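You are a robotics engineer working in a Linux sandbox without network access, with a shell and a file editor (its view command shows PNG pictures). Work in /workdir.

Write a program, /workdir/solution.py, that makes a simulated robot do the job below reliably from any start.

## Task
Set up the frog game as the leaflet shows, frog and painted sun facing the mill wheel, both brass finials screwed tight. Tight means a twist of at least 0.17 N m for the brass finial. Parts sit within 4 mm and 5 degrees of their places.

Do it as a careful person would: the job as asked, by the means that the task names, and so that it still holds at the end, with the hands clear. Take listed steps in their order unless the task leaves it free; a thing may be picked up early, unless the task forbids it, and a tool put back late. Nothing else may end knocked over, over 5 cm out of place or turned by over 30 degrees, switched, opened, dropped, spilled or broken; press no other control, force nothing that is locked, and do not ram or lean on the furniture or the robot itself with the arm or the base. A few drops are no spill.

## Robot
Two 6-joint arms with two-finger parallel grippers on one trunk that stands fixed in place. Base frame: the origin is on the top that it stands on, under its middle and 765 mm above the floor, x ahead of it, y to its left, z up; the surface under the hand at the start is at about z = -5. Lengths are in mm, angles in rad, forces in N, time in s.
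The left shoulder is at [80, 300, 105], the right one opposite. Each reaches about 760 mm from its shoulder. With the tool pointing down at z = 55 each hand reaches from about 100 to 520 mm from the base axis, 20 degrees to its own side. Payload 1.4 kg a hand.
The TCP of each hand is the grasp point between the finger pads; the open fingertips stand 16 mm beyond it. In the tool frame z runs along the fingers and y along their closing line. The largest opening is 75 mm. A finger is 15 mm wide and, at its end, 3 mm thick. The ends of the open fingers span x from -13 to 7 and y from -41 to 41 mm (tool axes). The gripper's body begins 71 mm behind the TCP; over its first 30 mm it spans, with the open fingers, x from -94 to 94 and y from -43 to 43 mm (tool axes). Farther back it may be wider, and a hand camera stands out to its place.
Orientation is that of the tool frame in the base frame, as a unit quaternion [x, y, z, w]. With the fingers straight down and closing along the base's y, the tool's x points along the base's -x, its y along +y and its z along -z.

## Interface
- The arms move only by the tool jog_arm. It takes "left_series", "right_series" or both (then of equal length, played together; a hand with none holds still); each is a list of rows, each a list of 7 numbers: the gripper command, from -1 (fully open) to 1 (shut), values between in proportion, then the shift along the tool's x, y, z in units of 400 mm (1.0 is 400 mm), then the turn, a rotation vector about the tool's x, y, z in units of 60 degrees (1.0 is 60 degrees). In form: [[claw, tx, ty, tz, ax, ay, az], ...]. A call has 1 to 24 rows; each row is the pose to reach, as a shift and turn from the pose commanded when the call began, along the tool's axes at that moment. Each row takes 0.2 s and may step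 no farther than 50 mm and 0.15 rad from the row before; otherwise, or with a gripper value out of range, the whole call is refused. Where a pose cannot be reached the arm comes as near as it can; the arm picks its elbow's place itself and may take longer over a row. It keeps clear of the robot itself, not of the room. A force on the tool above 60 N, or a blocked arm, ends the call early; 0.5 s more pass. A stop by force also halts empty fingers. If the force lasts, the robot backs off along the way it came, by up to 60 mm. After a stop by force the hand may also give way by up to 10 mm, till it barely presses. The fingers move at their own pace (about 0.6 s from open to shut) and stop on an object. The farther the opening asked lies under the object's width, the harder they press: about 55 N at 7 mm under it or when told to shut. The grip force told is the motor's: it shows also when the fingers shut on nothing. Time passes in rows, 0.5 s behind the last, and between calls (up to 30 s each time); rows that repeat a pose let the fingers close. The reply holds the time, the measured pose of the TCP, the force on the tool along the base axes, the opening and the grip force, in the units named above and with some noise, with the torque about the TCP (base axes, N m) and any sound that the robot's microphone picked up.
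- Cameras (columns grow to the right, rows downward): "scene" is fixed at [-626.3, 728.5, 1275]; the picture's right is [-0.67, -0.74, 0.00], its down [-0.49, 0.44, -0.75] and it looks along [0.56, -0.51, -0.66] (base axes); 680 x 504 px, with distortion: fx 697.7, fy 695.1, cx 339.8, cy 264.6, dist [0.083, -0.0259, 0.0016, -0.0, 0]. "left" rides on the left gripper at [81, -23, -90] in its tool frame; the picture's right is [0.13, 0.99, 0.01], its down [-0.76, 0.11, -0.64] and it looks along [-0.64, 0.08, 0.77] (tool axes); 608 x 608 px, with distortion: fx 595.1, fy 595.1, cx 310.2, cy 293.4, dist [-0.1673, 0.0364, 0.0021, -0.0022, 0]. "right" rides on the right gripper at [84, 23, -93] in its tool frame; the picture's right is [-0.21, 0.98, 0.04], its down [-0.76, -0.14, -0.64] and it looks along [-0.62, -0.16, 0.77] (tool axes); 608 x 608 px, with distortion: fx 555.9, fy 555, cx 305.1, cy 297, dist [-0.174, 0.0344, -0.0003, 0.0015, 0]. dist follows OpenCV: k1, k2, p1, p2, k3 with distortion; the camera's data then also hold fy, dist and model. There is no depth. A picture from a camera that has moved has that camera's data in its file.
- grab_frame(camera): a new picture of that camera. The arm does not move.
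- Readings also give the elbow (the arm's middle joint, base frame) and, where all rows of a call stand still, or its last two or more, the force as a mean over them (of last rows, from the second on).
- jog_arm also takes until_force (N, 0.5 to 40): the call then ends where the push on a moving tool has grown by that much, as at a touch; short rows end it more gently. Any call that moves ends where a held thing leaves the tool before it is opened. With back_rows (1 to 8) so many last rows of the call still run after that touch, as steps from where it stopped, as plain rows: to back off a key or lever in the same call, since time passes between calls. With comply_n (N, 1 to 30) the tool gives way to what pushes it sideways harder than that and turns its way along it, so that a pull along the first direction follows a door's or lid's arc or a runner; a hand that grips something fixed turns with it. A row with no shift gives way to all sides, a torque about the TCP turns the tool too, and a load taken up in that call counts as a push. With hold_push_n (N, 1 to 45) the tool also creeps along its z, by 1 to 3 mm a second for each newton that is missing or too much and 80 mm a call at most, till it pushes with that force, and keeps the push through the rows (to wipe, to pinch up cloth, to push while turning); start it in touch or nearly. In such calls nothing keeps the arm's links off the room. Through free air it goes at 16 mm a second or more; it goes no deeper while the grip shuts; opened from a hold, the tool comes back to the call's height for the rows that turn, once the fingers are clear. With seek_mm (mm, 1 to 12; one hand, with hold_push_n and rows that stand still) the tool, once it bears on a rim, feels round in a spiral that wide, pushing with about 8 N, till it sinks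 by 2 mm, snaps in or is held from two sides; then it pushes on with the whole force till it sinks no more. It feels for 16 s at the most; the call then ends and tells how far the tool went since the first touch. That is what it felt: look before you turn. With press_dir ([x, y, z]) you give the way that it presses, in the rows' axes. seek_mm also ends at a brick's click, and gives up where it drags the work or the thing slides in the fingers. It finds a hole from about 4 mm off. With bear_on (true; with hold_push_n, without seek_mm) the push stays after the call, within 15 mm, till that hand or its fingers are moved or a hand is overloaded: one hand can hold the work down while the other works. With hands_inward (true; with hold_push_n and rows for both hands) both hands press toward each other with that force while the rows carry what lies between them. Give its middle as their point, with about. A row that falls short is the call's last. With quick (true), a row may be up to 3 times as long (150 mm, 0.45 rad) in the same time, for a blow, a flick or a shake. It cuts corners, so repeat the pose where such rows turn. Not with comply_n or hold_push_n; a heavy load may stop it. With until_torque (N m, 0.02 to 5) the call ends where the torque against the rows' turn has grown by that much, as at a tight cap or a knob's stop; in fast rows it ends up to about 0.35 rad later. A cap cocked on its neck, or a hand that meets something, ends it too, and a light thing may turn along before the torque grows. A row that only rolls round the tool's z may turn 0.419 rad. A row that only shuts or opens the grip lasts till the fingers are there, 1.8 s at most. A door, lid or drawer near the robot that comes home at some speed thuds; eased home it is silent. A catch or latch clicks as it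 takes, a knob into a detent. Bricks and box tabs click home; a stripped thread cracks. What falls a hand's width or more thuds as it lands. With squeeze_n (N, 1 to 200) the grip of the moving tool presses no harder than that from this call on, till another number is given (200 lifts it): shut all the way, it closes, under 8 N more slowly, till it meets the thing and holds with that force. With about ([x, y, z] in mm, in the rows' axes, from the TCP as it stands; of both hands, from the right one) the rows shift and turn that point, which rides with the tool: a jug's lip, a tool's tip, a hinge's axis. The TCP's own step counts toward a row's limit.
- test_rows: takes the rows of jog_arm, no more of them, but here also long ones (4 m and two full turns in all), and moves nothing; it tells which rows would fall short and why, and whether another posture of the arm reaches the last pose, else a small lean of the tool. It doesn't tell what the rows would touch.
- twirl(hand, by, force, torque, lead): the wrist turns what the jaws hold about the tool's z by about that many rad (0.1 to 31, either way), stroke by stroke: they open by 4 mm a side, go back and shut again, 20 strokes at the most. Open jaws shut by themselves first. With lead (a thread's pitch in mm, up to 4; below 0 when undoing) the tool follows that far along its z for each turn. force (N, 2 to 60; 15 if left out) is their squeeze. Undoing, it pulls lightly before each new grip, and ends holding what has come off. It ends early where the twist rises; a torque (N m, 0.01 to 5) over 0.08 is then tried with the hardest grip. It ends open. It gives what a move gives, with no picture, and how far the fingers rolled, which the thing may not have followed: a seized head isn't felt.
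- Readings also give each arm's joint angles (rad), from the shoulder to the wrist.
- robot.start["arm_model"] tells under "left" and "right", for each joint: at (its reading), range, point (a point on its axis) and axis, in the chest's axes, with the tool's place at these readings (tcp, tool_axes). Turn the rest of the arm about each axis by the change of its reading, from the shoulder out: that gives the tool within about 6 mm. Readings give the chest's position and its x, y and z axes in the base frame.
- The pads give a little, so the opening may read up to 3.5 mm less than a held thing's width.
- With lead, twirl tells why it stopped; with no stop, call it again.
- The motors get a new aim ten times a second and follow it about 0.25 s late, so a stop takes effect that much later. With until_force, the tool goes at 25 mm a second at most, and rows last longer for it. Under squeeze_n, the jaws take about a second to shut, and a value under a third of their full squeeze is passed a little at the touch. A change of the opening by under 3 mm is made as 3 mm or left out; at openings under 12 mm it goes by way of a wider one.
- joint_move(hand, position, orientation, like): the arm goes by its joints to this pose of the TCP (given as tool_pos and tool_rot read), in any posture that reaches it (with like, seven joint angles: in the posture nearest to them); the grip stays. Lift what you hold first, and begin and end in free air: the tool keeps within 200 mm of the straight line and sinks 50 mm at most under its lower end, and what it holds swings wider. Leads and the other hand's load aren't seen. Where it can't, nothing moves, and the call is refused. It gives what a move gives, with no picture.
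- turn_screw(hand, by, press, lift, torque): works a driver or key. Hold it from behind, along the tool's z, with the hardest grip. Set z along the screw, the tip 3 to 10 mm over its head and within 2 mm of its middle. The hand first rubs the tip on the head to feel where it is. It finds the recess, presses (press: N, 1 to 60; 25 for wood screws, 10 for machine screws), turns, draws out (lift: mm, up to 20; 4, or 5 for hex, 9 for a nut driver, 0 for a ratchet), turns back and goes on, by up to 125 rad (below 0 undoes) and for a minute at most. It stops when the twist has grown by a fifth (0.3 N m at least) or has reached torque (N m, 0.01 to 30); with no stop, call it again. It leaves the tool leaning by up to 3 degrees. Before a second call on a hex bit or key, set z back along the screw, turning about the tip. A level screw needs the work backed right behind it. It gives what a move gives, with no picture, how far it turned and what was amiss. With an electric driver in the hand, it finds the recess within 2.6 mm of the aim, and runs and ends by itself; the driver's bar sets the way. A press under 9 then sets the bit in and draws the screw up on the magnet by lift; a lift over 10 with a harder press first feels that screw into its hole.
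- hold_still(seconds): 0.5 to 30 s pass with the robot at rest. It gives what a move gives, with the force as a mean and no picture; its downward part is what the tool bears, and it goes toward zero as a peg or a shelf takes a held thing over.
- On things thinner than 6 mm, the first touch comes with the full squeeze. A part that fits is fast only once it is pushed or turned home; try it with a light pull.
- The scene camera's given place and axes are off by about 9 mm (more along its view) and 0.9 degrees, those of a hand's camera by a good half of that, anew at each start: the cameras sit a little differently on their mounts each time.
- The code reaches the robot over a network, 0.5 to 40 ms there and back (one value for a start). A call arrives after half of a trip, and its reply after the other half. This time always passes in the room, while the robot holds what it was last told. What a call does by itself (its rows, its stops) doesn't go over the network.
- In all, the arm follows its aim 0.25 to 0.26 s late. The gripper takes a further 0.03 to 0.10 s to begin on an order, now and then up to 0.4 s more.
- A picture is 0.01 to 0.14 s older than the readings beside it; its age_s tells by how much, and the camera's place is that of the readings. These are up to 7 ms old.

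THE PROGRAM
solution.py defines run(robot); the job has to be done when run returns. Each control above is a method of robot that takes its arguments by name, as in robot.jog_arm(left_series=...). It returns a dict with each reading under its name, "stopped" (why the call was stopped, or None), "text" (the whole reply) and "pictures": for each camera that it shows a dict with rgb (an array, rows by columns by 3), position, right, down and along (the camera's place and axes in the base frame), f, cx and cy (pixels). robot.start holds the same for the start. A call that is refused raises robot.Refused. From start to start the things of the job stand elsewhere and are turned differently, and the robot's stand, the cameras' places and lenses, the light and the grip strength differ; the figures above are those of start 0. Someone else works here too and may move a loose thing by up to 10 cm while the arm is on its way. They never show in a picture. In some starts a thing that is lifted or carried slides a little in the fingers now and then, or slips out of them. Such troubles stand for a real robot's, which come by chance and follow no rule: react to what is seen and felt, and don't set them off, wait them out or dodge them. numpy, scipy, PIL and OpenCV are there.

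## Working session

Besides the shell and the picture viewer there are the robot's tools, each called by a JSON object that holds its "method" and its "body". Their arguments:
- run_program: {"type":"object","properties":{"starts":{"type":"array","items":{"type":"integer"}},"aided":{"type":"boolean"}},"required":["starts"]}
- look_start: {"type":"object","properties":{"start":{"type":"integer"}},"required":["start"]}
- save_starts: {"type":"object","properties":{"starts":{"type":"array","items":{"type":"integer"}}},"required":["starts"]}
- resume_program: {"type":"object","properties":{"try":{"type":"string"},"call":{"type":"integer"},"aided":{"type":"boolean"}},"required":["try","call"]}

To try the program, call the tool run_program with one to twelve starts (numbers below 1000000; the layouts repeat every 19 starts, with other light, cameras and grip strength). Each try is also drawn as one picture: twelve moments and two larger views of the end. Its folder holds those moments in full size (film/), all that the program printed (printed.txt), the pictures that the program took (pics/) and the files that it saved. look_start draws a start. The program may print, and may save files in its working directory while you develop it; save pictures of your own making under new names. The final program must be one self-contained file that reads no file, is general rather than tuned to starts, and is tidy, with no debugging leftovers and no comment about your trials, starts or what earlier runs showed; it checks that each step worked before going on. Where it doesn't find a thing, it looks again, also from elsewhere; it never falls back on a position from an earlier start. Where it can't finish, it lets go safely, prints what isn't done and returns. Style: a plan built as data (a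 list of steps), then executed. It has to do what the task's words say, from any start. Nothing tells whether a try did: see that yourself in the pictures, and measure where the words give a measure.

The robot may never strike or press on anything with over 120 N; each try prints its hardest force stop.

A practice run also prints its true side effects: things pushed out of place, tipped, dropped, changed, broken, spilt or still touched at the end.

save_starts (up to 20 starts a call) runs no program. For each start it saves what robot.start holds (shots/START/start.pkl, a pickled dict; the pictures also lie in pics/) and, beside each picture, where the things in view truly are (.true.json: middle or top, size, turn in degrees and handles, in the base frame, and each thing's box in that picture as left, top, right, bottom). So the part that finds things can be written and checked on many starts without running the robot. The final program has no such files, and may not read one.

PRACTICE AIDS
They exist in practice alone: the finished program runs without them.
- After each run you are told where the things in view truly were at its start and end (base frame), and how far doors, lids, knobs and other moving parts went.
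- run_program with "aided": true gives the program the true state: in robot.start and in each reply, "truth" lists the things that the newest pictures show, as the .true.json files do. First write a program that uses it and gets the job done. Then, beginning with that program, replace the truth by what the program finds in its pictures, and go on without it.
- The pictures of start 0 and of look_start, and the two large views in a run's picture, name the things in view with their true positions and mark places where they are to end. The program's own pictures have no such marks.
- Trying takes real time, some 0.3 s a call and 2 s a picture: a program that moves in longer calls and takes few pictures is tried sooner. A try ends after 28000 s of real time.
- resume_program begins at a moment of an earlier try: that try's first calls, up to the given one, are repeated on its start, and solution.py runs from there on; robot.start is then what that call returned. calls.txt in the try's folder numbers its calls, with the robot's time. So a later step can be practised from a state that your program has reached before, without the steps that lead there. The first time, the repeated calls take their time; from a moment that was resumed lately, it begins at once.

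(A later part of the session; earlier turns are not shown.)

```bash
cd /workdir && cat src/h_fit.py
```

```text
# ---------------------------------------------------------------- handling the parts

KNOB, KNOB_WIDTH, THREAD_PITCH = 21.0, 25, 1.4
FENCE_CORNER, FENCE_TAB = 132.3 * X, -12.0 * Z


def in_place(thing, goal):
    """Whether a thing fills the shape that it would have at a goal, a little more closely than the task asks."""
    solid, off = thing.kind.solid, inv(goal) @ thing.pose
    moved = apply(off, solid.middle) - solid.middle
    return (np.linalg.norm(goal[:3, :3] @ moved * [1, 1, 1.4]) < 3.4
            and solid.distance(apply(off, solid.corners) - moved).max() < 0.6 + 2.5 * DEG * solid.radius)


def leaning(angle, height):
    """The panel over its seat, with its top leaning toward the sun's side."""
    return shift(0, 0, height) @ turn(X, -angle)


def rearing(angle, height, back=2.0):
    """A fence over its seat, with its tall end raised."""
    return shift(-back, 0, height) @ about(FENCE_CORNER, turn(Y, -angle))


class Fitter(Scout):
    """Takes parts with the right hand and fits them while the left hand watches.

    Seats, and the poses that a held part is steered through, are in the cabinet's frame.
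    """

    taken_from = None

    # ------------------------------------------------------------ taking and leaving

    def take(self, thing, move):
        arm, kind = self.right, thing.kind
        grip = move.grip @ move.pick.skew
        arm.set_width(move.width + move.pick.spare)
        self.travel_to(arm, thing.pose @ grip @ shift(0, 0, -APPROACH))
        arm.settle(thing.pose @ grip @ shift(0, 0, -APPROACH), PAD * Z, 1.0, 2)
        view = self.picture(arm)
        doubt, screens = spread_about(grip, spread(1.0, 0.6)), self.room.screens(thing.middle, [thing])
        starts = [shift(view.pose[:3, :3] @ off) @ thing.pose for off in block((-2.5, 0, 2.5), (-2.5, 0, 2.5), [0])]
        fit = max((fit_solid([view], kind.solid, thing.pose, doubt, screens, (12, 8, 5, 3, 2, 2), 0.1, start)
                   for start in starts), key=lambda f: f.score)
        trace(' take', kind.name, move.width, fit.score, fit.shown, (inv(thing.pose @ grip) @ fit.pose @ grip)[:3, 3])
        keep_fit([view], kind.name, fit)
        if fit.score < 0.3 and fit.shown > 30:
            raise Trouble(f"the {kind.name} has moved")
        thing.pose = fit.pose
        arm.glide([thing.pose @ grip], 9.0, 2)
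        off = apply(inv(thing.pose @ grip) @ arm.tool, PAD * Z) - PAD * Z
        if np.linalg.norm(off) < 5:
            arm.grip(0, squeeze_n=200)
        trace('  shut', arm.width, off)
        if not -4.9 < arm.width - move.width < 3.1:
            self.let_go(move.width + move.pick.spare)
            raise Trouble(f"the fingers missed the {kind.name}")
        arm.load, arm.held, self.taken_from = thing, shift(-off[0], 0, -off[2]) @ inv(move.grip), thing.pose
        gripped = arm.tool
        if not (self.rock_out() if self.room.jammed(thing) else self.lift()):
            arm.glide([gripped], 5.0)
            self.let_go(move.width + move.pick.spare)
            raise Trouble(f"the {kind.name} is stuck")

    def unwedge(self):
        """Frees a panel that is jammed in one slot of the rack because its other end stands beside the other slot.

        That end, the lower one, is raised above its slot, as far as the arm reaches.
        """
        arm, panel = self.right, self.taken_from
        side = np.sign(panel[2, 0])
        tools = [shift(2 * Z) @ panel @ about((70 * side, 0, 10), turn(Y, side * angle * DEG)) @ inv(arm.held)
                 for angle in range(0, 15, 2)]
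        arm.glide([tool for tool in tools if arm.solve(tool)[1] > 0], 4.0, 2, 1.0 * Z)
        trace('  unwedged', arm.solve(tools)[1], arm.tool[:3, 3] - tools[-1][:3, 3], rotvec(arm.tool @ inv(tools[-1])) / DEG)

    def rock_out(self):
        """Rocks a jammed fork in its holder, pulling against the board's weight.  Gives whether it came free."""
        arm, fork = self.right, self.right.load.pose
        rocking = np.array([about(apply(fork, -7 * Z), turn(fork[:3, 0], angle * DEG)) @ arm.tool
                            for angle in (10, -10, 10, -10, 10, -10, 0)])
        for height in np.arange(0, 60, 2).clip(None, 28):
            arm.glide(shift(0, 0, height) @ rocking, 24.0, 2, 1.5 * Z)
            trace('  rock', height, arm.tool[2, 3] - rocking[-1, 2, 3] - height, arm.width)
            if height >= 24 and arm.tool[2, 3] > rocking[-1, 2, 3] + height - 0.5:
                return True
        return False

    def lift(self):
        """Raises the held part, twisting it and pulling harder where it sticks.  Gives whether it came free."""
        arm, kind = self.right, self.right.load.kind
        top, middle = shift(0, 0, kind.rise) @ arm.tool, arm.load.middle
        twists = [about(middle, turn(Z, angle * DEG)) @ top for angle in (4, -4, 3, -3, 1.5)]
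        for pull in (0, 0.5, 1.5, 3, 4.5, 7) if kind.small else (0, 0.5, 1, 1.5, 2, 2):
            if kind.name == "panel" and 1 * DEG < abs(self.taken_from[2, 0]) < 5 * DEG:
                self.unwedge()
            arm.glide([tool for tool in twists if pull and arm.solve(tool)[1] > -0.05] + [top], 8.0, 2, pull * Z)
            trace('  lift', pull, arm.tool[:3, 3] - top[:3, 3])
            if not kind.small:
                arm.shake(top)  # Without the pull, a rack that hangs on draws the hand down.
                trace('  bare', arm.tool[:3, 3] - top[:3, 3], arm.width)
            if arm.tool[2, 3] > top[2, 3] - (7 if kind.small else 10):
                arm.burden = pull * kind.small
                arm.weigh()
                trace('  weight', arm.burden, arm.width)
                return True
        return False

    def let_go(self, width):
        """Opens the fingers and draws them back."""
        arm = self.right
        arm.load = None
        arm.relax()
        arm.grip(width, squeeze_n=200)
        back = arm.tool @ shift(0, 0, -APPROACH)
        axis = unit(np.cross(back[:3, 3] - arm.base, Z))
        arm.glide([about(back[:3, 3], turn(axis, arm.least_turn(back, back[:3, 3], axis))) @ back])

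    def set_down(self, tool):
        arm = self.right
        self.travel_to(arm, shift(0, 0, arm.load.kind.rise) @ tool)
        arm.settle(shift(0, 0, arm.load.kind.rise) @ tool, PAD * Z, 1.5, 2)
        arm.glide([shift(0, 0, -3) @ tool], 4.0, 2, -arm.burden * Z)
        trace('  set down', arm.tool[:3, 3] - tool[:3, 3])
        self.let_go(arm.width + 12)

    # ------------------------------------------------------------ steering a held part

    def holding(self, pose):
        """The pose of the tool that holds the part at a pose."""
        return self.cabinet.pose @ pose @ inv(self.right.held)

    def miss(self, pose, point):
        """How far a point of the held part is from where a pose puts it."""
        return apply(inv(self.cabinet.pose) @ self.right.tool @ self.right.held, point) - apply(pose, point)

    def correct_load(self, fit):
        if fit.weight > 0.35:
            self.right.load.pose, self.right.held = fit.pose, inv(self.right.tool) @ fit.pose

    def locate_load(self, views, spans, wobbles=0.1):
        """Corrects the pose of the held part to where anchored views show it.

        Till it fits well, it is sought in ever wider spans, as if swung about the closing line, and at last
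        about any axis.  Gives the fit's weight.
        """
        arm, thing = self.right, self.right.load
        best, screens = Fit(thing.pose, 0.0, 0.0), self.room.screens(thing.middle, [thing])
        for span, axes, give in [(span, [Y], 0.15) for span in spans] + [(spans[-1], [X, Y, Z], 0.3)]:
            swings = np.arange(-int(span / 1.5), int(span / 1.5) + 1) * 3 / thing.kind.solid.radius
            poses = [arm.tool @ about(PAD * Z, turn(axis, swing)) @ arm.held for swing in swings for axis in axes]
            doubt = spread_about(inv(arm.held) @ shift(PAD * Z), min(span, 6) * spread(0.5, (give, 0.5, give)))
            fit = find_solid(views, thing.kind.solid, poses, span, doubt, screens, wobbles)
            trace('   locate', span, list(np.broadcast_to(wobbles, len(views)).tolist()), fit.score, int(fit.shown), fit.pose[:3, 3] - thing.pose[:3, 3], rotvec(inv(arm.tool) @ fit.pose @ inv(arm.held)) / DEG, np.abs(fit.slips).max(initial=0))
            keep_fit(views, thing.kind.name, fit)
            if fit.weight > best.weight + 0.08:
                best = fit
            if best.weight > 0.6:
                break
        self.correct_load(best)
        return best.weight

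    def triangulate(self, views):
        """Corrects the place of the held part, but not its turn, by anchored views from two sides."""
        thing = self.right.load
        screens = self.room.screens(thing.middle, [thing])
        near = fit_solid(views, thing.kind.solid, thing.pose, spread(0.5, 0.1), screens, (3, 2, 2), 0.1)
        far = find_solid(views, thing.kind.solid, thing.pose, 6, spread(2, 0.1), screens, 0.1)
        trace('   triangulate', near.weight, near.pose[:3, 3] - thing.pose[:3, 3], far.weight, far.pose[:3, 3] - thing.pose[:3, 3])
        self.correct_load(far if far.weight > near.weight + 0.05 else near)

    def approach(self, pose, tip, landmark=None):
        """Brings the held part to a pose and finds it there from three sides; the left hand stays to watch."""
        arm, held, point = self.right, self.right.held, apply(pose, tip) * [0.9, 0.9, 0.6]
        self.travel_to(arm, self.holding(pose))
        views, best_place = [self.watch(self.left, point, 260)], self.left.joints
        views.append(self.watch(self.left, point, 260, views))
        if self.move_cabinet(views, 6):
            raise Trouble("the cabinet has moved")
        views.append(self.picture(arm))
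        anchored = [self.anchor(view, landmark) for view in views]
        if self.locate_load(views, (3, 8, 15), np.where(anchored, 0.1, 1.5)) < 0.4:
            raise Trouble(f"the {arm.load.kind.name} is not to be seen in the fingers")
        if np.greater(gap(inv(held), inv(arm.held)), (8, 5 * DEG)).any():
            raise Trouble(f"the {arm.load.kind.name} has slid in the fingers")
        if not anchored[2]:
            self.triangulate(views[:2])
        self.travel(self.left, best_place)
        arm.glide([self.holding(pose)], 5.0)

    def hover(self, pose, tip, landmark=None):
        """Holds the part still at a pose, with its tip true to half a millimetre."""
        arm = self.right
        arm.glide([self.holding(pose)], 5.0)
        for _ in range(5):
            arm.settle(self.holding(pose), apply(arm.held, tip), 0.7, 3)
            views = [view for view in map(self.picture, self.arms) if self.anchor(view, landmark)]
            if views:
                self.locate_load(views, (1, 8)[:len(views)])
            trace('  hover', self.miss(pose, tip), rotvec(arm.tool @ inv(self.holding(pose))) / DEG)
            if np.linalg.norm(self.miss(pose, tip) * [1, 1, 0.2]) < 0.6:
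                break

    def dip(self, mouth, tip, depth):
        """Lowers the hovering part till its tip would be `depth` below the mouth of its seat."""
        arm = self.right
        for height in (3, 1, -2, -depth):
            aim = self.holding(shift(0, 0, height) @ mouth)
            arm.glide([aim], 2.0)
            arm.trim(aim, apply(arm.held, tip), np.full(3, 0.5 * (height > 0)))
        trace('  dip', self.miss(mouth, tip))

    def feel(self, mouth, tip, sunk):
        """Wiggles the tip on the rim at places all round its aim, pressing lightly.  Gives whether it sank in."""
        arm, places = self.right, np.vstack([np.zeros(3), lathe((-2.0, 0), sides=6)])
        for place, swing in zip(places, itertools.cycle((0, 1, -1))):
            if self.miss(mouth, tip)[2] < -sunk:
                break
            aim = shift(place) @ about(apply(mouth, tip), turn(Z, swing / arm.load.kind.solid.radius)) @ mouth
            arm.shake(self.holding(aim), 1.0, -1.2 * Z)
            if self.miss(mouth, tip)[2] < -sunk / 2:
                arm.shake(self.holding(shift(0, 0, -6) @ mouth), 0.6)
            trace('  shaken', 0, self.miss(mouth, tip))
        return self.miss(mouth, tip)[2] < -sunk

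    def enter(self, mouth, tip, landmark=None, sunk=3.0, before=0):
        """Gets the tip of the held part into its seat.  At the pose `mouth` the tip is level with the seat's rim."""
        self.approach(shift(-before, 0, 10) @ mouth, tip, landmark)
        for _ in range(2):
            self.hover(shift(0, 0, 6) @ mouth, tip, landmark)
            self.dip(mouth, tip, 6)
            if self.feel(mouth, tip, sunk):
                return
            self.right.glide([self.holding(shift(0, 0, 10) @ mouth)], 5.0)
        raise Trouble(f"the {self.right.load.kind.name} finds no way into its seat")

    def lower(self, seat):
        """Takes the entered part down till it stops, wiggling and pushing it where it binds."""
        arm, stuck = self.right, 0
        height = self.miss(seat, np.zeros(3))[2]
        while stuck < (4 if height > 1 else 1):
            aim = self.holding(shift(0, 0, max(height - 7, -4)) @ seat)
            if stuck or height < 4:
                arm.shake(aim, 1.0, -(1 + 2 * stuck) * Z)
            else:
                arm.glide([aim], 4.0)
            now = self.miss(seat, np.zeros(3))[2]
            height, stuck = now, stuck + 1 if now > height - 2 else 0
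        trace('  lowered', stuck, self.miss(seat, np.zeros(3)), rotvec(arm.tool @ inv(self.holding(seat))) / DEG)
        self.let_go(arm.width + 12)

    # ------------------------------------------------------------ the ways in which parts go in

    def plug(self, seat):
        """Sets a part's peg, pins or axle straight down into its seat."""
        arm, depth = self.right, self.right.load.kind.depth
        joints, room = arm.solve(self.holding(seat))
        if room < 0 or self.room.clearance(arm, joints, arm.width + 6, [arm.load]) < -4:
            raise Trouble(f"the {arm.load.kind.name} sits too far askew in the fingers")
        self.enter(shift(0, 0, depth) @ seat, -depth * seat[2, :3])
        self.lower(seat)

    def post_at(self, seat):
        return min(self.room.of("post"), key=lambda post: gap(post.pose, self.cabinet.pose @ seat)[0])

    def slide_fence(self, seat):
        """Sets the tall end's corner into the post's groove, levels the fence on the way down, and plugs its tab."""
        arm = self.right
        corner = apply(self.cabinet.pose @ seat @ rearing(0, 110), FENCE_CORNER)
        angle = max(6 * DEG, arm.least_turn(self.holding(seat @ rearing(0, 110)), corner, -self.cabinet.pose[:3, 1]))
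        self.enter(seat @ rearing(angle, POST_HEIGHT), FENCE_CORNER, self.post_at(seat), before=12)
        for share, height in ((1, 80), (0.7, 60), (0.3, 40), (0, 22)):
            arm.glide([self.holding(seat @ rearing(share * angle, height, -2))], 5.0)
            trace('  slide', angle / DEG, self.miss(seat @ rearing(share * angle, height, 0), FENCE_CORNER))
        self.enter(seat @ shift(-FENCE_TAB), FENCE_TAB)
        self.lower(seat)

    def slide_panel(self, seat):
        """Rests the leaning panel in the mouths of both grooves, since the hand can't hold it upright so high."""
        arm, ends = self.right, mirrored(115 * X + 3 * Y, X)
        over = self.cabinet.pose @ seat @ leaning(0, 112)
        lean = max(16 * DEG, arm.least_turn(over @ inv(arm.held), over[:3, 3], -over[:3, 0]))
        self.approach(shift(-18 * X) @ seat @ leaning(lean, 112), np.zeros(3))
        for aside in (0, 1, -1, 2, -2):
            self.hover(seat @ shift(aside * X) @ leaning(lean, 108), np.zeros(3))
            self.dip(seat @ shift(aside * X) @ leaning(lean, 102), np.zeros(3), 10)
            arm.shake(self.holding(seat @ leaning(lean, 92)))
            trace('  ends', lean / DEG, *self.miss(seat, ends))
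            if self.miss(seat, ends)[:, 2].max() < POST_HEIGHT - 2.5:
                mark(self, 'mouths')
                return self.erect_panel(seat, lean)
            arm.glide([self.holding(seat @ leaning(lean, 112))], 5.0)
        raise Trouble("the panel finds no way into the grooves")

    def erect_panel(self, seat, lean):
        """Stands the leaning panel up between the loosened fingers, and lets it down the grooves in a light grip."""
        arm, along = self.right, (self.cabinet.pose @ seat)[:3, 0]
        rising = [(angle, np.interp(angle, (12, 40), (93, 96))) for angle in np.linspace(lean / DEG, 12, 8)]
        sinking = [(8, 90), (2, 84), (-4, 78), (-4, 70), (-2, 50), (-2, -3)]
        arm.load, arm.burden = None, 0.0
        arm.glide([self.holding(seat @ leaning(lean, rising[0][1]))])
        arm.held = arm.held @ shift(0, 0, max(0, apply(inv(arm.held), PAD * Z)[2] - PANEL_GRIP - 2))
        tools = [self.holding(seat @ leaning(angle * DEG, height)) for angle, height in rising + sinking]
        twisted = max(arm.least_turn(tool, apply(tool, PAD * Z), -along) for tool in tools)
        tools = [about(apply(tool, PAD * Z), turn(along, -twisted * min(1, k / 7))) @ tool
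                 for k, tool in enumerate(tools)]
        arm.grip(12 + 17 * np.sin(twisted))
        arm.glide(tools[:8], 5.0, 2)
        arm.grip(0, squeeze_n=4)
        trace('  erect', twisted / DEG, arm.width, arm.tool[:3, 3] - tools[7][:3, 3])
        if arm.width > 3:
            arm.glide(tools[8:], 7.0)
        trace('  slid', arm.width, arm.tool[:3, 3] - tools[-1][:3, 3])
        self.let_go(36)

    def strokes(self, knob):
        """Poses of the tool against a finial's knob at a point, clockwise over the widest angle in easy reach."""
        arm, best = self.right, []
        yaws = np.arctan2(*(knob - arm.base)[1::-1]) + np.arange(72, -73, -4) * DEG
        for pitch in np.arange(44, 70, 4) * DEG:
            tools = np.array([tool_rot(yaw, pitch) @ shift(0, 0, -PAD) for yaw in yaws])
            joints, room = arm.solve(shift(knob) @ tools)
            free = (room > 0.06) & (joints[:, 2] > min(0.85, joints[:, 2].max() - 0.28))
            free[free] = self.room.clearance(arm, joints[free], KNOB_WIDTH + 10, self.room.of("finial")) > 3
            runs = [[k for k, _ in run] for clear, run in itertools.groupby(enumerate(free), lambda f: f[1]) if clear]
            best = max([best] + [tools[run][max(0, len(run) - 31) // 2:][:31] for run in runs], key=len)
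        if len(best) < 6:
            raise Trouble("the hand has no room to turn the finial")
        return best

    def lag(self):
        """How far the right hand is held back from turning clockwise."""
        return -rotvec(self.right.commanded @ inv(self.right.read))[2]

    def set_on_stud(self, seat):
        self.enter(seat @ shift(0, 0, STUD), np.zeros(3), self.post_at(seat), 1.0)
        self.let_go(KNOB_WIDTH + 12)

    def screw_down(self, finial, seat):
        """Turns a finial down its stud, stroke by stroke, till it withstands a firm twist."""
        arm, lowest = self.right, apply(self.cabinet.pose @ seat, KNOB * Z)
        finial.pose = shift(*lowest[:2], finial.pose[2, 3])
        stroke = self.strokes(apply(finial.pose, KNOB * Z))
        tools, asides, place = finial.pose @ shift(KNOB * Z) @ stroke, np.zeros(2), len(stroke) // 2
        arm.set_width(KNOB_WIDTH + 14)
        self.travel_to(arm, tools[place] @ shift(0, 0, -APPROACH))
        arm.glide([tools[place]], 9.0)
        try:
            for count in range(10 * 90 // len(stroke)):
                arm.glide(tools[place::-1], 44.0, 1)
                arm.grip(0, squeeze_n=18)
                asides[0] += 0.6 * self.side_pull(tools[0])
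                arm.glide(shift(-3 * Z) @ tools, 32.0, 1)
                asides[1] += 0.6 * self.side_pull(tools[-1])
                trace('  stroke', len(tools), arm.width, self.lag() / DEG, apply(arm.tool, PAD * Z) - lowest, asides)
                if (count % 4 == 3 or self.lag() > 0.9 * DEG) and self.tighten(tools):
                    return
                arm.grip(KNOB_WIDTH + 10)
                finial.pose[2, 3] = max(finial.pose[2, 3] - THREAD_PITCH * len(stroke) / 90, lowest[2] - KNOB)
                centring = [shift(aside * Y) for aside in np.linspace(*asides, len(stroke))]
                tools = finial.pose @ shift(KNOB * Z) @ stroke @ centring
                place = np.argmin([gap(arm.tool, tool)[1] for tool in tools])
            raise Trouble("the finial does not go tight")
        finally:
            self.let_go(KNOB_WIDTH + 12)

    def side_pull(self, aim):
        """How far the gripped finial has drawn the hand from its aim, along the closing line."""
        arm = self.right
        off = apply(arm.tool, PAD * Z) - apply(aim, PAD * Z)
        if abs(arm.width - KNOB_WIDTH) > 4 or np.linalg.norm(off[:2]) > 10:
            trace('  off', arm.width, off)
            raise Trouble("the fingers are off the finial")
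        return off @ arm.tool[:3, 1]

    def tighten(self, tools):
        """Twists the finial in the hardest grip.  Gives whether it withstood well over the twist asked for.

        The joints are springs, so the twist shows in how far the hand lags behind its command.
        """
        arm, middle = self.right, len(tools) // 2
        arm.grip(KNOB_WIDTH + 10)
        arm.glide(tools[:middle - 3:-1], 44.0)
        arm.shake(tools[middle - 2])
        arm.grip(0, squeeze_n=200)
        for angle in range(3, 28, 2):
            arm.glide([about(apply(tools[0], PAD * Z), turn(Z, -angle * DEG)) @ tools[middle - 2]], 5.0, 1)
            trace('  tighten', angle, self.lag() / DEG)
            if self.lag() > 2.2 * DEG or (angle > 4 and self.lag() < 0.9 * DEG):
                break
        return self.lag() > 2.2 * DEG


# ---------------------------------------------------------------- the plan

@dataclass
class Way:
    """How a part goes in: the Fitter's method, the poses against its seat of which the hand must reach one
    with a firm grip, and those against that one which it must reach as well."""
    method: object
    goals: tuple = (np.eye(4),)
    above: tuple = ()


@dataclass
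class Step:
    words: str
    part: str
    seat: np.ndarray
    way: Way


PLUG, SCREW = Way(Fitter.plug), Way(Fitter.set_on_stud)
BETWEEN_POSTS = Way(Fitter.slide_panel, [leaning(a * DEG, 92) for a in range(18, 52, 3)], [20])
DOWN_THE_POST = Way(Fitter.slide_fence, above=[24, rearing(24 * DEG, 110)])
PLAN = [
    Step("the frog, facing the mill wheel", "frog", shift(0, 0, 0), PLUG),
    Step("the right mill fork", "fork", shift(-85, -27, 0), PLUG),
    Step("the left mill fork", "fork", shift(-85, 27, 0), PLUG),
    Step("the mill wheel", "wheel", shift(-85, 0, 24), PLUG),
    Step("the right bridge", "bridge", shift(-85, -80, 0) @ turn(Z, 90 * DEG), PLUG),
    Step("the left bridge", "bridge", shift(-85, 80, 0) @ turn(Z, 90 * DEG), PLUG),
    Step("the right post", "post", shift(110, -125, 0), PLUG),
    Step("the left post", "post", shift(110, 125, 0), PLUG),
    Step("the panel, its sun facing the mill wheel", "panel", shift(110, 0, 0) @ turn(Z, 90 * DEG), BETWEEN_POSTS),
    Step("the right fence", "fence", shift(-30, -125, 0), DOWN_THE_POST),
    Step("the left fence", "fence", shift(-30, 125, 0), DOWN_THE_POST),
    Step("the right finial, screwed tight", "finial", shift(110, -125, POST_HEIGHT), SCREW),
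    Step("the left finial, screwed tight", "finial", shift(110, 125, POST_HEIGHT), SCREW),
]
```

```bash
cd /workdir && cat src/i_job.py src/c_parts.py
```

```text
# ---------------------------------------------------------------- carrying it out

ATTEMPTS = 12


class Worker(Fitter):
    """Carries out steps, checks them and tries again where they fail."""

    def loose(self, name):
        """A part of a kind that is not yet in its place."""
        things = [thing for thing in self.room.of(name) if thing.seat is None]
        if not things:
            return self.seek(name, [*self.room.of("board"), self.cabinet][0].middle)
        return min(things, key=lambda t: np.linalg.norm(t.middle - self.right.base) - 10 * self.room.level(t.middle))

    def sight(self, thing, seat, views):
        """Fits a part to the views, starting from a seat."""
        thing.pose = goal = self.cabinet.pose @ seat
        fit = find_solid(views, thing.kind.solid, goal, 4, spread(1.0, 1.0), self.room.screens(thing.middle, [thing]))
        thing.pose = fit.pose
        trace(' sits', thing.kind.name, ''.join(v.arm.name[0] for v in views), fit.weight, int(fit.shown), in_place(thing, goal), (inv(goal) @ fit.pose)[:3, 3], rotvec(inv(goal) @ fit.pose) / DEG)
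        keep_fit(views, thing.kind.name, fit)
        return fit

    def sits(self, thing, seat):
        """Whether the cameras, as they stand, show a part in a seat."""
        views = [view for view in map(self.picture, self.arms) if self.anchor(view)]
        return self.sight(thing, seat, views).weight > 0.45 and in_place(thing, self.cabinet.pose @ seat)

    def put_aside(self, thing):
        """Moves a part away from the board, onto the bare table."""
        self.examine(thing)
        stops = [stop for stop in self.room.stops(self.right, thing, thing.rests, 4)
                 if not self.room.by_board(stop[:3, 3])]
        move = stops and self.room.next_move(self.right, thing, np.array(stops), [thing.kind.rise])
        if move:
            self.take(thing, move)
            self.set_down(move.pose @ move.grip)

    def choose(self, step, thing):
        """The next move of a part, the step whose seat it makes for, and that seat as the part will be turned in it.

        Where no grips bring it to its own seat, it goes to the free one of its fellow, to be gripped anew there.
        """
        free = [s for s in PLAN if s.part == step.part and all(t.seat is not s.seat for t in self.room.things)]
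        for aim in sorted(free, key=lambda s: s is not step):
            seats = [aim.seat @ twin for twin in thing.kind.twins]
            goals = np.array([self.cabinet.pose @ seat @ goal for goal in aim.way.goals for seat in seats])
            move = self.room.next_move(self.right, thing, goals, aim.way.above or [thing.kind.rise])
            if move:
                return move, aim, None if move.goal is None else seats[move.goal % len(seats)]
        raise Trouble(f"no grip brings the {step.part} to its place")

    def attempt(self, step, thing):
        """Takes a part one move nearer to its seat.  Gives whether it is seen to sit there."""
        self.examine(thing)
        if step.way is SCREW and gap(thing.pose, self.cabinet.pose @ step.seat)[0] < 1.5 * STUD:
            self.screw_down(thing, step.seat)
            self.examine(thing)
            return in_place(thing, self.cabinet.pose @ step.seat)
        if in_place(thing, self.cabinet.pose @ step.seat):
            return True
        for wheel in self.room.of("wheel"):
            if self.room.jammed(thing) and self.room.by_board(wheel.middle):
                self.put_aside(wheel)  # It would roll off the shaken board.
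        move, aim, seat = self.choose(step, thing)
        trace(' move', move.goal, move.cost, move.pick.cost, aim.words)
        with self.room.trying(thing.pose @ move.grip):
            self.take(thing, move)
        with self.room.trying(move.pose @ move.grip):
            if seat is None:
                self.set_down(move.pose @ move.grip)
                return False
            mark(self, 'held')
            self.fit(step.way, seat)
        return aim is step and step.way is not SCREW and self.sits(thing, step.seat)

    def fit(self, way, seat):
        """Fits the held part, beginning anew where that is cut short while the hand still holds it."""
        for tries_left in reversed(range(4 if self.right.load.kind.small else 7)):
            try:
                return way.method(self, seat)
            except Trouble as trouble:
                trace('AGAIN', trouble)
                if isinstance(trouble, Lost) or not (self.right.load and tries_left):
                    raise
                self.stand_by(self.left)

    def free_hand(self):
        """Puts down what the hand still holds: at a free place, or else where it was taken from."""
        arm = self.right
        if arm.load:
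            self.stand_by(self.left)
            tool = self.room.way_down(arm) if arm.load.kind.small else None
            self.set_down(self.taken_from @ inv(arm.held) if tool is None else tool)

    def miss_part(self, thing, seat):
        """Strikes a lost part from the room, and notes where it may stand: where it last stood, or in its seat."""
        stood = self.taken_from if thing is self.right.load else thing.pose
        self.room.things.remove(thing)
        self.room.haunts = [Thing(thing.kind, pose) for pose in (stood, self.cabinet.pose @ seat)]
        if thing is self.right.load:
            with contextlib.suppress(Trouble):
                self.let_go(OPEN_WIDTH / 2)

    def carry_out(self, step):
        thing, missing, why = None, None, "it does not go in"
        self.room.shunned.clear()
        for _ in range(ATTEMPTS):
            try:
                self.free_hand()
                if missing:
                    found = self.seek(missing.kind.name, missing.middle)
                    thing, missing = found if missing is thing else thing, None
                thing = thing or self.loose(step.part)
                if self.attempt(step, thing):
                    thing.seat, thing.pose = step.seat, self.cabinet.pose @ step.seat
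                    return
            except Lost as lost:
                trace('LOST', lost)
                missing, why = lost.thing, lost
                self.miss_part(missing, step.seat)
            except Trouble as trouble:
                trace('TROUBLE', trouble)
                why = trouble
        raise Trouble(why)

    def work_off(self, to_do):
        """Carries out a list of steps in order, striking each from it once it is done."""
        while to_do:
            self.carry_out(to_do[0])
            to_do.pop(0)

    def review(self, plan):
        """Looks the game over from several sides.  Gives the steps whose parts are seen to have left their seats."""
        views, undone = [], []
        self.stand_by(self.left)
        for _ in range(4):
            views.append(self.watch(self.right, 30 * Z, 380, views, 0.45))
            self.anchor(views[-1])
        for step in plan:
            thing, = (thing for thing in self.room.things if thing.seat is step.seat)
            fit = self.sight(thing, step.seat, views)
            thing.pose = self.cabinet.pose @ step.seat
            if fit.shown > 150 and fit.score < 0.33:
                thing.seat = None
                undone.append(step)
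        return undone

    def park(self):
        for action in (self.free_hand, lambda: self.stand_by(self.left), lambda: self.stand_by(self.right)):
            with contextlib.suppress(Trouble):
                action()


def run(robot):
    worker, to_do = Worker(robot), list(PLAN)
    try:
        worker.calibrate()
        worker.take_stock()
        worker.work_off(to_do)
        to_do += worker.review(PLAN)
        worker.work_off(to_do)
    except Exception as trouble:
        print(f"Stopped: {trouble}.")
    worker.park()
    print("Not done: " + "; ".join(step.words for step in to_do) if to_do else "The frog game is set up.")


# ---------------------------------------------------------------- the gripper

OPEN_WIDTH = 75.0
PAD = 8.0
FINGER = np.array([(14.5, 4, -5, 0, 2.1), (2, 6.6, -15.8, 0, 5), (-13, 6.3, -29.7, 0.8, 7.8),
                   (-71, 7, -82, 4.2, 32)])


@functools.cache
def gripper_solid(width):
    levels = [block((front, rear), (width / 2 + inner, width / 2 + outer), (z,))
              for z, front, rear, inner, outer in FINGER]
    fingers = [piece for pair in zip(levels, levels[1:]) for piece in mirrored(np.vstack(pair), Y)]
    return Solid(fingers + [block((-94, 7), (-68, 68), (-100, -68))], 4)


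@functools.cache
def gripper_balls(width):
    """Balls (x, y, z, radius) that fill the gripper."""
    balls = []
    for z in (14, 9, 4, -2, -10, -20, -32, -46, -62):
        front, rear, inner, outer = (np.interp(-z, -FINGER[:, 0], FINGER[:, k]) for k in range(1, 5))
        r = max((outer - inner) / 2, 1.5)
        for x in np.linspace(front - r, rear + r, int((front - rear) / max(2.4 * r, 6)) + 1):
            balls += [(x, side * (width / 2 + inner + r), z, r) for side in (-1, 1)]
    balls += [(-88, side * (width / 2 + 16), -62, 13) for side in (-1, 1)]
    balls += [(x, y, -86, 18) for x in (-76, -44, -11) for y in (-50, -17, 17, 50)]
    return np.array(balls + [(-44, 0, z, 33) for z in (-115, -145, -170)])


# ---------------------------------------------------------------- the parts

FROM_ASIDE = [side * tilt for side in (-1, 1) for tilt in range(50, 151, 20)]


def pinches(points, axis, width, ahead, tilts, cost=0.0):
    """Grips (tool pose, width, cost) that close along `axis` with the pads at the points.

    The tool points along `ahead`, tilted about the axis.
    """
    grips = []
    for point, tilt, side in itertools.product(points, tilts, (-1, 1)):
        z = apply(turn(axis, tilt * DEG), ahead)
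        rot = np.c_[np.cross(side * axis, z), side * axis, z]
        grips.append((frame(rot, point - PAD * z), width, cost + abs(tilt) / 90))
    return grips


def end_to_end(low, high):
    """Grips by both ends, for a part that lies where there is no room beside it."""
    return [(spin @ tool, width, cost) for spin in turns(Z, 24)
            for tool, width, cost in pinches([(-2, 0, (low + high) / 2)], Z, high - low, X, [0], 1.5)]


def turns(axis, count):
    return [turn(axis, 2 * np.pi * k / count) for k in range(count)]


class Kind:
    """A kind of part, in a frame in which it stands upright on its seat at z = 0.

    `groups` are lists of convex pieces, and each group gets one box for keeping clear of it.
    `twins` are the turns that leave it alike, `downs` the ways in which it may lie, `leans` those in
    which it may lean on something, and `depth` is how far it goes into its seat.  `tint` gives
    its green and blue as shares of its red, and how far they may be off.
    """

    def __init__(self, name, groups, grips=(), twins=(np.eye(4),), downs=(-Z,), depth=0.0, step=2.0, leans=(),
                 tint=(1, 1, 9)):
        self.name, self.twins, self.depth, self.tint = name, twins, depth, tint
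        self.stable, self.rise = len(downs), min(depth, 28) + 10
        self.solid = Solid([piece for group in groups for piece in group], step)
        self.small = self.solid.radius < 80
        self.bounds = np.array([(np.vstack(g).min(0), np.vstack(g).max(0)) for g in groups])
        hull = ConvexHull(self.solid.corners)
        self.rests = []
        for down in [hull.equations[(hull.equations[:, :3] @ down).argmax(), :3] for down in downs] + list(leans):
            level = frame(Rotation.align_vectors([-Z], [down])[0].as_matrix())
            height = (self.solid.corners @ unit(down)).max()
            self.rests.append(shift(*-apply(level, self.solid.middle)[:2], height) @ level)
        self.core = np.vstack([(piece + piece.mean(0)) / 2 for piece in self.solid.pieces])
        grips = [g for g in grips if self.admits(g[0], g[1] + 6)]
        self.grips, self.widths, self.costs = (np.array([g[k] for g in grips]) for k in range(3))
        spots = self.solid.points[np.unique((self.solid.points // (3 * step)), axis=0, return_index=True)[1]]
        self.balls = np.c_[spots, np.zeros(len(spots))]

    def admits(self, tool, width):
        """Whether the gripper, this far open, can come to a pose along its fingers."""
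        balls = gripper_balls(width)
        centres = apply(tool, balls[:, :3] - block([0], [0], (0, 8, 18, 30))[:, None])
        near = np.linalg.norm(centres - self.solid.middle, axis=2) < self.solid.radius + balls[:, 3]
        return (self.solid.distance(centres[near]) > balls[near.nonzero()[1], 3] - 0.5).all()


def frog_kind():
    body = [egg((2.8, 0, 22.3), (24.2, 16.9, 13.9), 0.44), *mirrored(egg((12, 15.7, 13.6), (15.1, 6.7, 12), -0.1), Y),
            *mirrored(egg((-18.9, 14.7, 11.5), (7, 6.3, 2.7)), Y)]
    head = [egg((-12.8, 0, 41.4), (17.5, 16.2, 5.9), 0.59), egg((-16.5, 0, 27), (17, 16.2, 3.5), -0.1),
            *mirrored(egg((-8.8, 9, 47.2), (4.1,) * 3), Y)]
    tilts, steep = range(-60, 61, 10), [*range(-160, -60, 10), *range(70, 161, 10)]
    grips = (pinches([(x, 0, z) for x in (-4, 2) for z in (7, 10)], Y, 44, -Z, tilts)
             + pinches([5 * Z], Y, 44, -Z, steep) + pinches([(-14, 0, 5)], Y, 44, X, range(-30, 31, 5), 1.0)
             + pinches([7 * Z, 10 * Z], X, 55, -Z, tilts, 0.6) + pinches([5 * Z], X, 55, -Z, steep, 0.6))
    plinth, peg = tiers((27.6, 22.6, 0), (27.6, 22.6, 8.9)), tiers((11.7, 7.7, 0), (11.7, 7.7, -12), (10.2, 6.2, -14))
    downs = [-Z, *mirrored(unit(0.7 * X - Z), X), *mirrored(unit(0.8 * Y - Z), Y), *mirrored(unit(Y + 0.2 * Z), Y),
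             *mirrored(unit(0.54 * Y + 0.23 * Z - X), Y), unit(X + 1.1 * Z), -X]
    return Kind("frog", [[plinth], body, head, [peg]], grips, downs=downs, depth=14, tint=(0.69, 0.2, 0.16))


def fork_kind():
    prong = slab([(2.7, 23), (8, 23), (8, 36), (4.9, 36), (2.7, 31.7)], -5.8, 5.8)
    grips = end_to_end(-14, 36)
    for axis, width in ((Y, 12), (X, 16)):
        shallow = [z * Z + off * np.cross(axis, Z) for z in (5, 16, 27) for off in (-2, 2)]
        grips += (pinches([14 * Z, 20 * Z], axis, width, -Z, range(-70, 71, 10))
                  + pinches(shallow, axis, width, -Z, FROM_ASIDE, 0.6))
    return Kind("fork", [[tiers((8, 5.8, 0), (8, 5.8, 23)), *mirrored(prong, X)],
                         [tiers((4.8, 3.8, 0), (4.8, 3.8, -12), (3.8, 2.8, -14))]], grips,
                turns(Z, 2), [-Z, unit(X - 0.05 * Z), unit(Y - 0.05 * Z)], 14, 1.5,
                [side + up * Z for side in (X, Y) for up in (-3, -0.4, 0.3)], (0.6, 0.1, 0.17))


def wheel_kind():
    discs = [apply(turn(X, np.pi / 2), d) for d in mirrored(lathe((16, 16), (16, 18)), Z)]
    axle = apply(turn(X, np.pi / 2), lathe((1.9, -35), (1.9, 35), sides=8))
    grips = (pinches([(0, 0, -4)], X, 31, -Z, range(-40, 41, 10))
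             + pinches([(0, 0, 12)], Y, 36, -Z, [0], 1.0))
    grips = [(spin @ tool, width, cost) for spin in turns(Y, 18) for tool, width, cost in grips]
    return Kind("wheel", [discs + [apply(turn(X, np.pi / 2), lathe((14.5, -16), (14.5, 16)))], [axle]], grips,
                turns(Y, 18), depth=13, leans=[0.2 * Y - Z], tint=(0.34, 0.22, 0.18))


def bridge_kind():
    ring = [[(r * np.cos(a), 8 + r * np.sin(a)) for r in (20.2, 29)] for a in np.linspace(0, np.pi, 13)]
    arch = [slab(a + b, -7.9, 7.9) for a, b in zip(ring, ring[1:])]
    legs = mirrored(block((20.2, 29), (-7.9, 7.9), (0, 8)), X)
    pins = mirrored(lathe((2.9, 0), (2.9, -9.7), (1.7, -12), sides=10) + 24 * X, X)
    tilts = range(-130, 131, 10)
    grips = (pinches([(0, 0, 31)], Y, 16, -Z, range(-60, 61, 10))
             + pinches([(0, y, z) for y in (-2, 0, 2) for z in (7, 10)], X, 58, -Z, tilts, 0.2))
    for a in np.arange(15, 166, 25) * DEG:
        out = np.array([np.cos(a), 0, np.sin(a)])
        for side in (-1, 1):
            grips += pinches([8 * Z + 24.5 * out - 1.5 * side * Y], out, 11, side * Y, range(-40, 41, 10), 0.8)
    return Kind("bridge", [arch[:3] + legs[:1], arch[3:9], arch[9:] + legs[1:], pins[:1], pins[1:]], grips,
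                turns(Z, 2), [Y], 12, leans=[-Z, Y - 0.45 * Z, Y + 0.3 * Z, *mirrored(Y + 0.3 * X, X)],
                tint=(0.86, 0.75, 0.33))


POST_HEIGHT, STUD = 100.0, 9.0


def post_kind():
    pillar = np.vstack([block((3.3, 13), (3.3, 13), (0, POST_HEIGHT - 4)),
                        block((4.8, 11.7), (4.8, 11.7), (POST_HEIGHT,))])
    body = [tiers((7.1, 7.1, 0), (7.1, 7.1, POST_HEIGHT)), *[apply(t, pillar) for t in turns(Z, 4)]]
    grips = [(t @ tool, width, cost) for t in turns(Z, 2)[:1] + turns(Z, 4)[1:2]
             for tool, width, cost in pinches([(0, 0, z) for z in (72, 84)], Y, 26, -Z, range(-70, 71, 10))
             + pinches([(0, 0, z) for z in (15, 50, 85)], Y, 26, -Z, FROM_ASIDE, 1.5)]
    return Kind("post", [body, [lathe((2.8, POST_HEIGHT), (2.8, POST_HEIGHT + STUD), sides=10)],
                         [tiers((7.7, 7.7, 0), (7.7, 7.7, -25), (6, 6, -28))]], grips, turns(Z, 4), [-Z, Y], 28, 4,
                tint=(0.64, 0.32, 0.2))


SUN, PANEL_GRIP = 66.0 * Z, 112.0


def panel_kind():
    a = np.linspace(0, np.pi, 17)
    arch = slab(np.c_[90 * np.cos(a), 95 + 30 * np.sin(a)], -3, 3)
    return Kind("panel", [[block((-117.3, 117.3), (-3, 3), (0, 95))], [arch]],
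                pinches([PANEL_GRIP * Z], Y, 6, -Z, range(-60, 61, 5)), depth=POST_HEIGHT, step=6)


def fence_kind():
    outline = [(-29.6, 0), (132.3, 0), (132.3, 95), (105.3, 95), (-29.6, 39.5)]
    points = [(x, 0, 39.5 + 0.411 * (x + 29.6) - 15) for x in (35, 50, 65, 80, 95)]
    return Kind("fence", [[slab(outline, -3, 3)], [tiers((15.3, 3, 0), (15.3, 3, -9.5), (13.8, 1.8, -12))]],
                [g for p in points for g in pinches([p], Y, 6, -Z, range(-70, 71, 10), abs(p[0] - 62) / 60)],
                depth=POST_HEIGHT, step=5)


def finial_kind():
    knob = lathe((12.4, 14), (12.4, 26.5), (10.8, 29.2), (6.2, 31.2), (0.5, 32))
    grips = [(t @ tool, width, cost) for t in turns(Z, 36)[:18]
             for tool, width, cost in pinches([(0, 0, 21)], Y, 25, -Z, [-46, -43, 43, 46, *range(-130, 131, 10)])]
    foot, neck = lathe((15, 0), (15, 3)), lathe((7.5, 3), (7.5, 14), sides=16)
    return Kind("finial", [[foot, neck, knob]], grips + end_to_end(0, 32),
                turns(Z, 36), [-Z, unit(X + 0.1 * Z)], STUD, leans=[0.35 * X - Z], tint=(0.7, 0.18, 0.17))


def board_kind(name, holders):
    """A board with holders (x, y, half length, half width, height) on it."""
    return Kind(name, [[block((-165, 165), (-125, 125), (-8, 0))]]
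                + [[block((x - a, x + a), (y - b, y + b), (0, h))] for x, y, a, b, h in holders], step=4)


def leaflet_kind():
    kind = Kind("leaflet", [[block((0, 3), (-210, 210), (0, 300))]], step=12)
    kind.rests = [shift(-73, 0, 1) @ turn(Y, 29 * DEG)]
    return kind


KINDS = {kind.name: kind for kind in (
    frog_kind(), fork_kind(), wheel_kind(), bridge_kind(), post_kind(), panel_kind(), fence_kind(), finial_kind(),
    Kind("cabinet", [[tiers((*CABINET_HALF, -CABINET_HEIGHT), (*CABINET_HALF, 0))]], step=10), leaflet_kind(),
    board_kind("board", [(-100, 60, 26, 22, 15.5), (-110, -60, 11, 32, 13.5), (-40, -60, 11, 32, 13.5),
                         (10, 90, 12, 12, 15.5), (10, 30, 12, 12, 15.5), (50, -33, 12, 4, 24.5), (50, -87, 12, 4, 24.5)]),
    board_kind("rack", [(-70, -90, 18, 18, 30), (70, -90, 18, 18, 30)]))}
FORK_HOLDERS = np.array([(10, 90, 15.5), (10, 30, 15.5)])
RACK_PLACES = [("post", shift(-70, -90, 30)), ("post", shift(70, -90, 30)), ("fence", shift(-51.5, -30, 15)),
               ("fence", shift(-51.5, 30, 15)), ("panel", shift(0, 90, 7))]
LADEN_RACK = Kind("rack", [KINDS["rack"].solid.pieces] + [[apply(place, piece) for piece in KINDS[name].solid.pieces]
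                                                          for name, place in RACK_PLACES], step=8)
```

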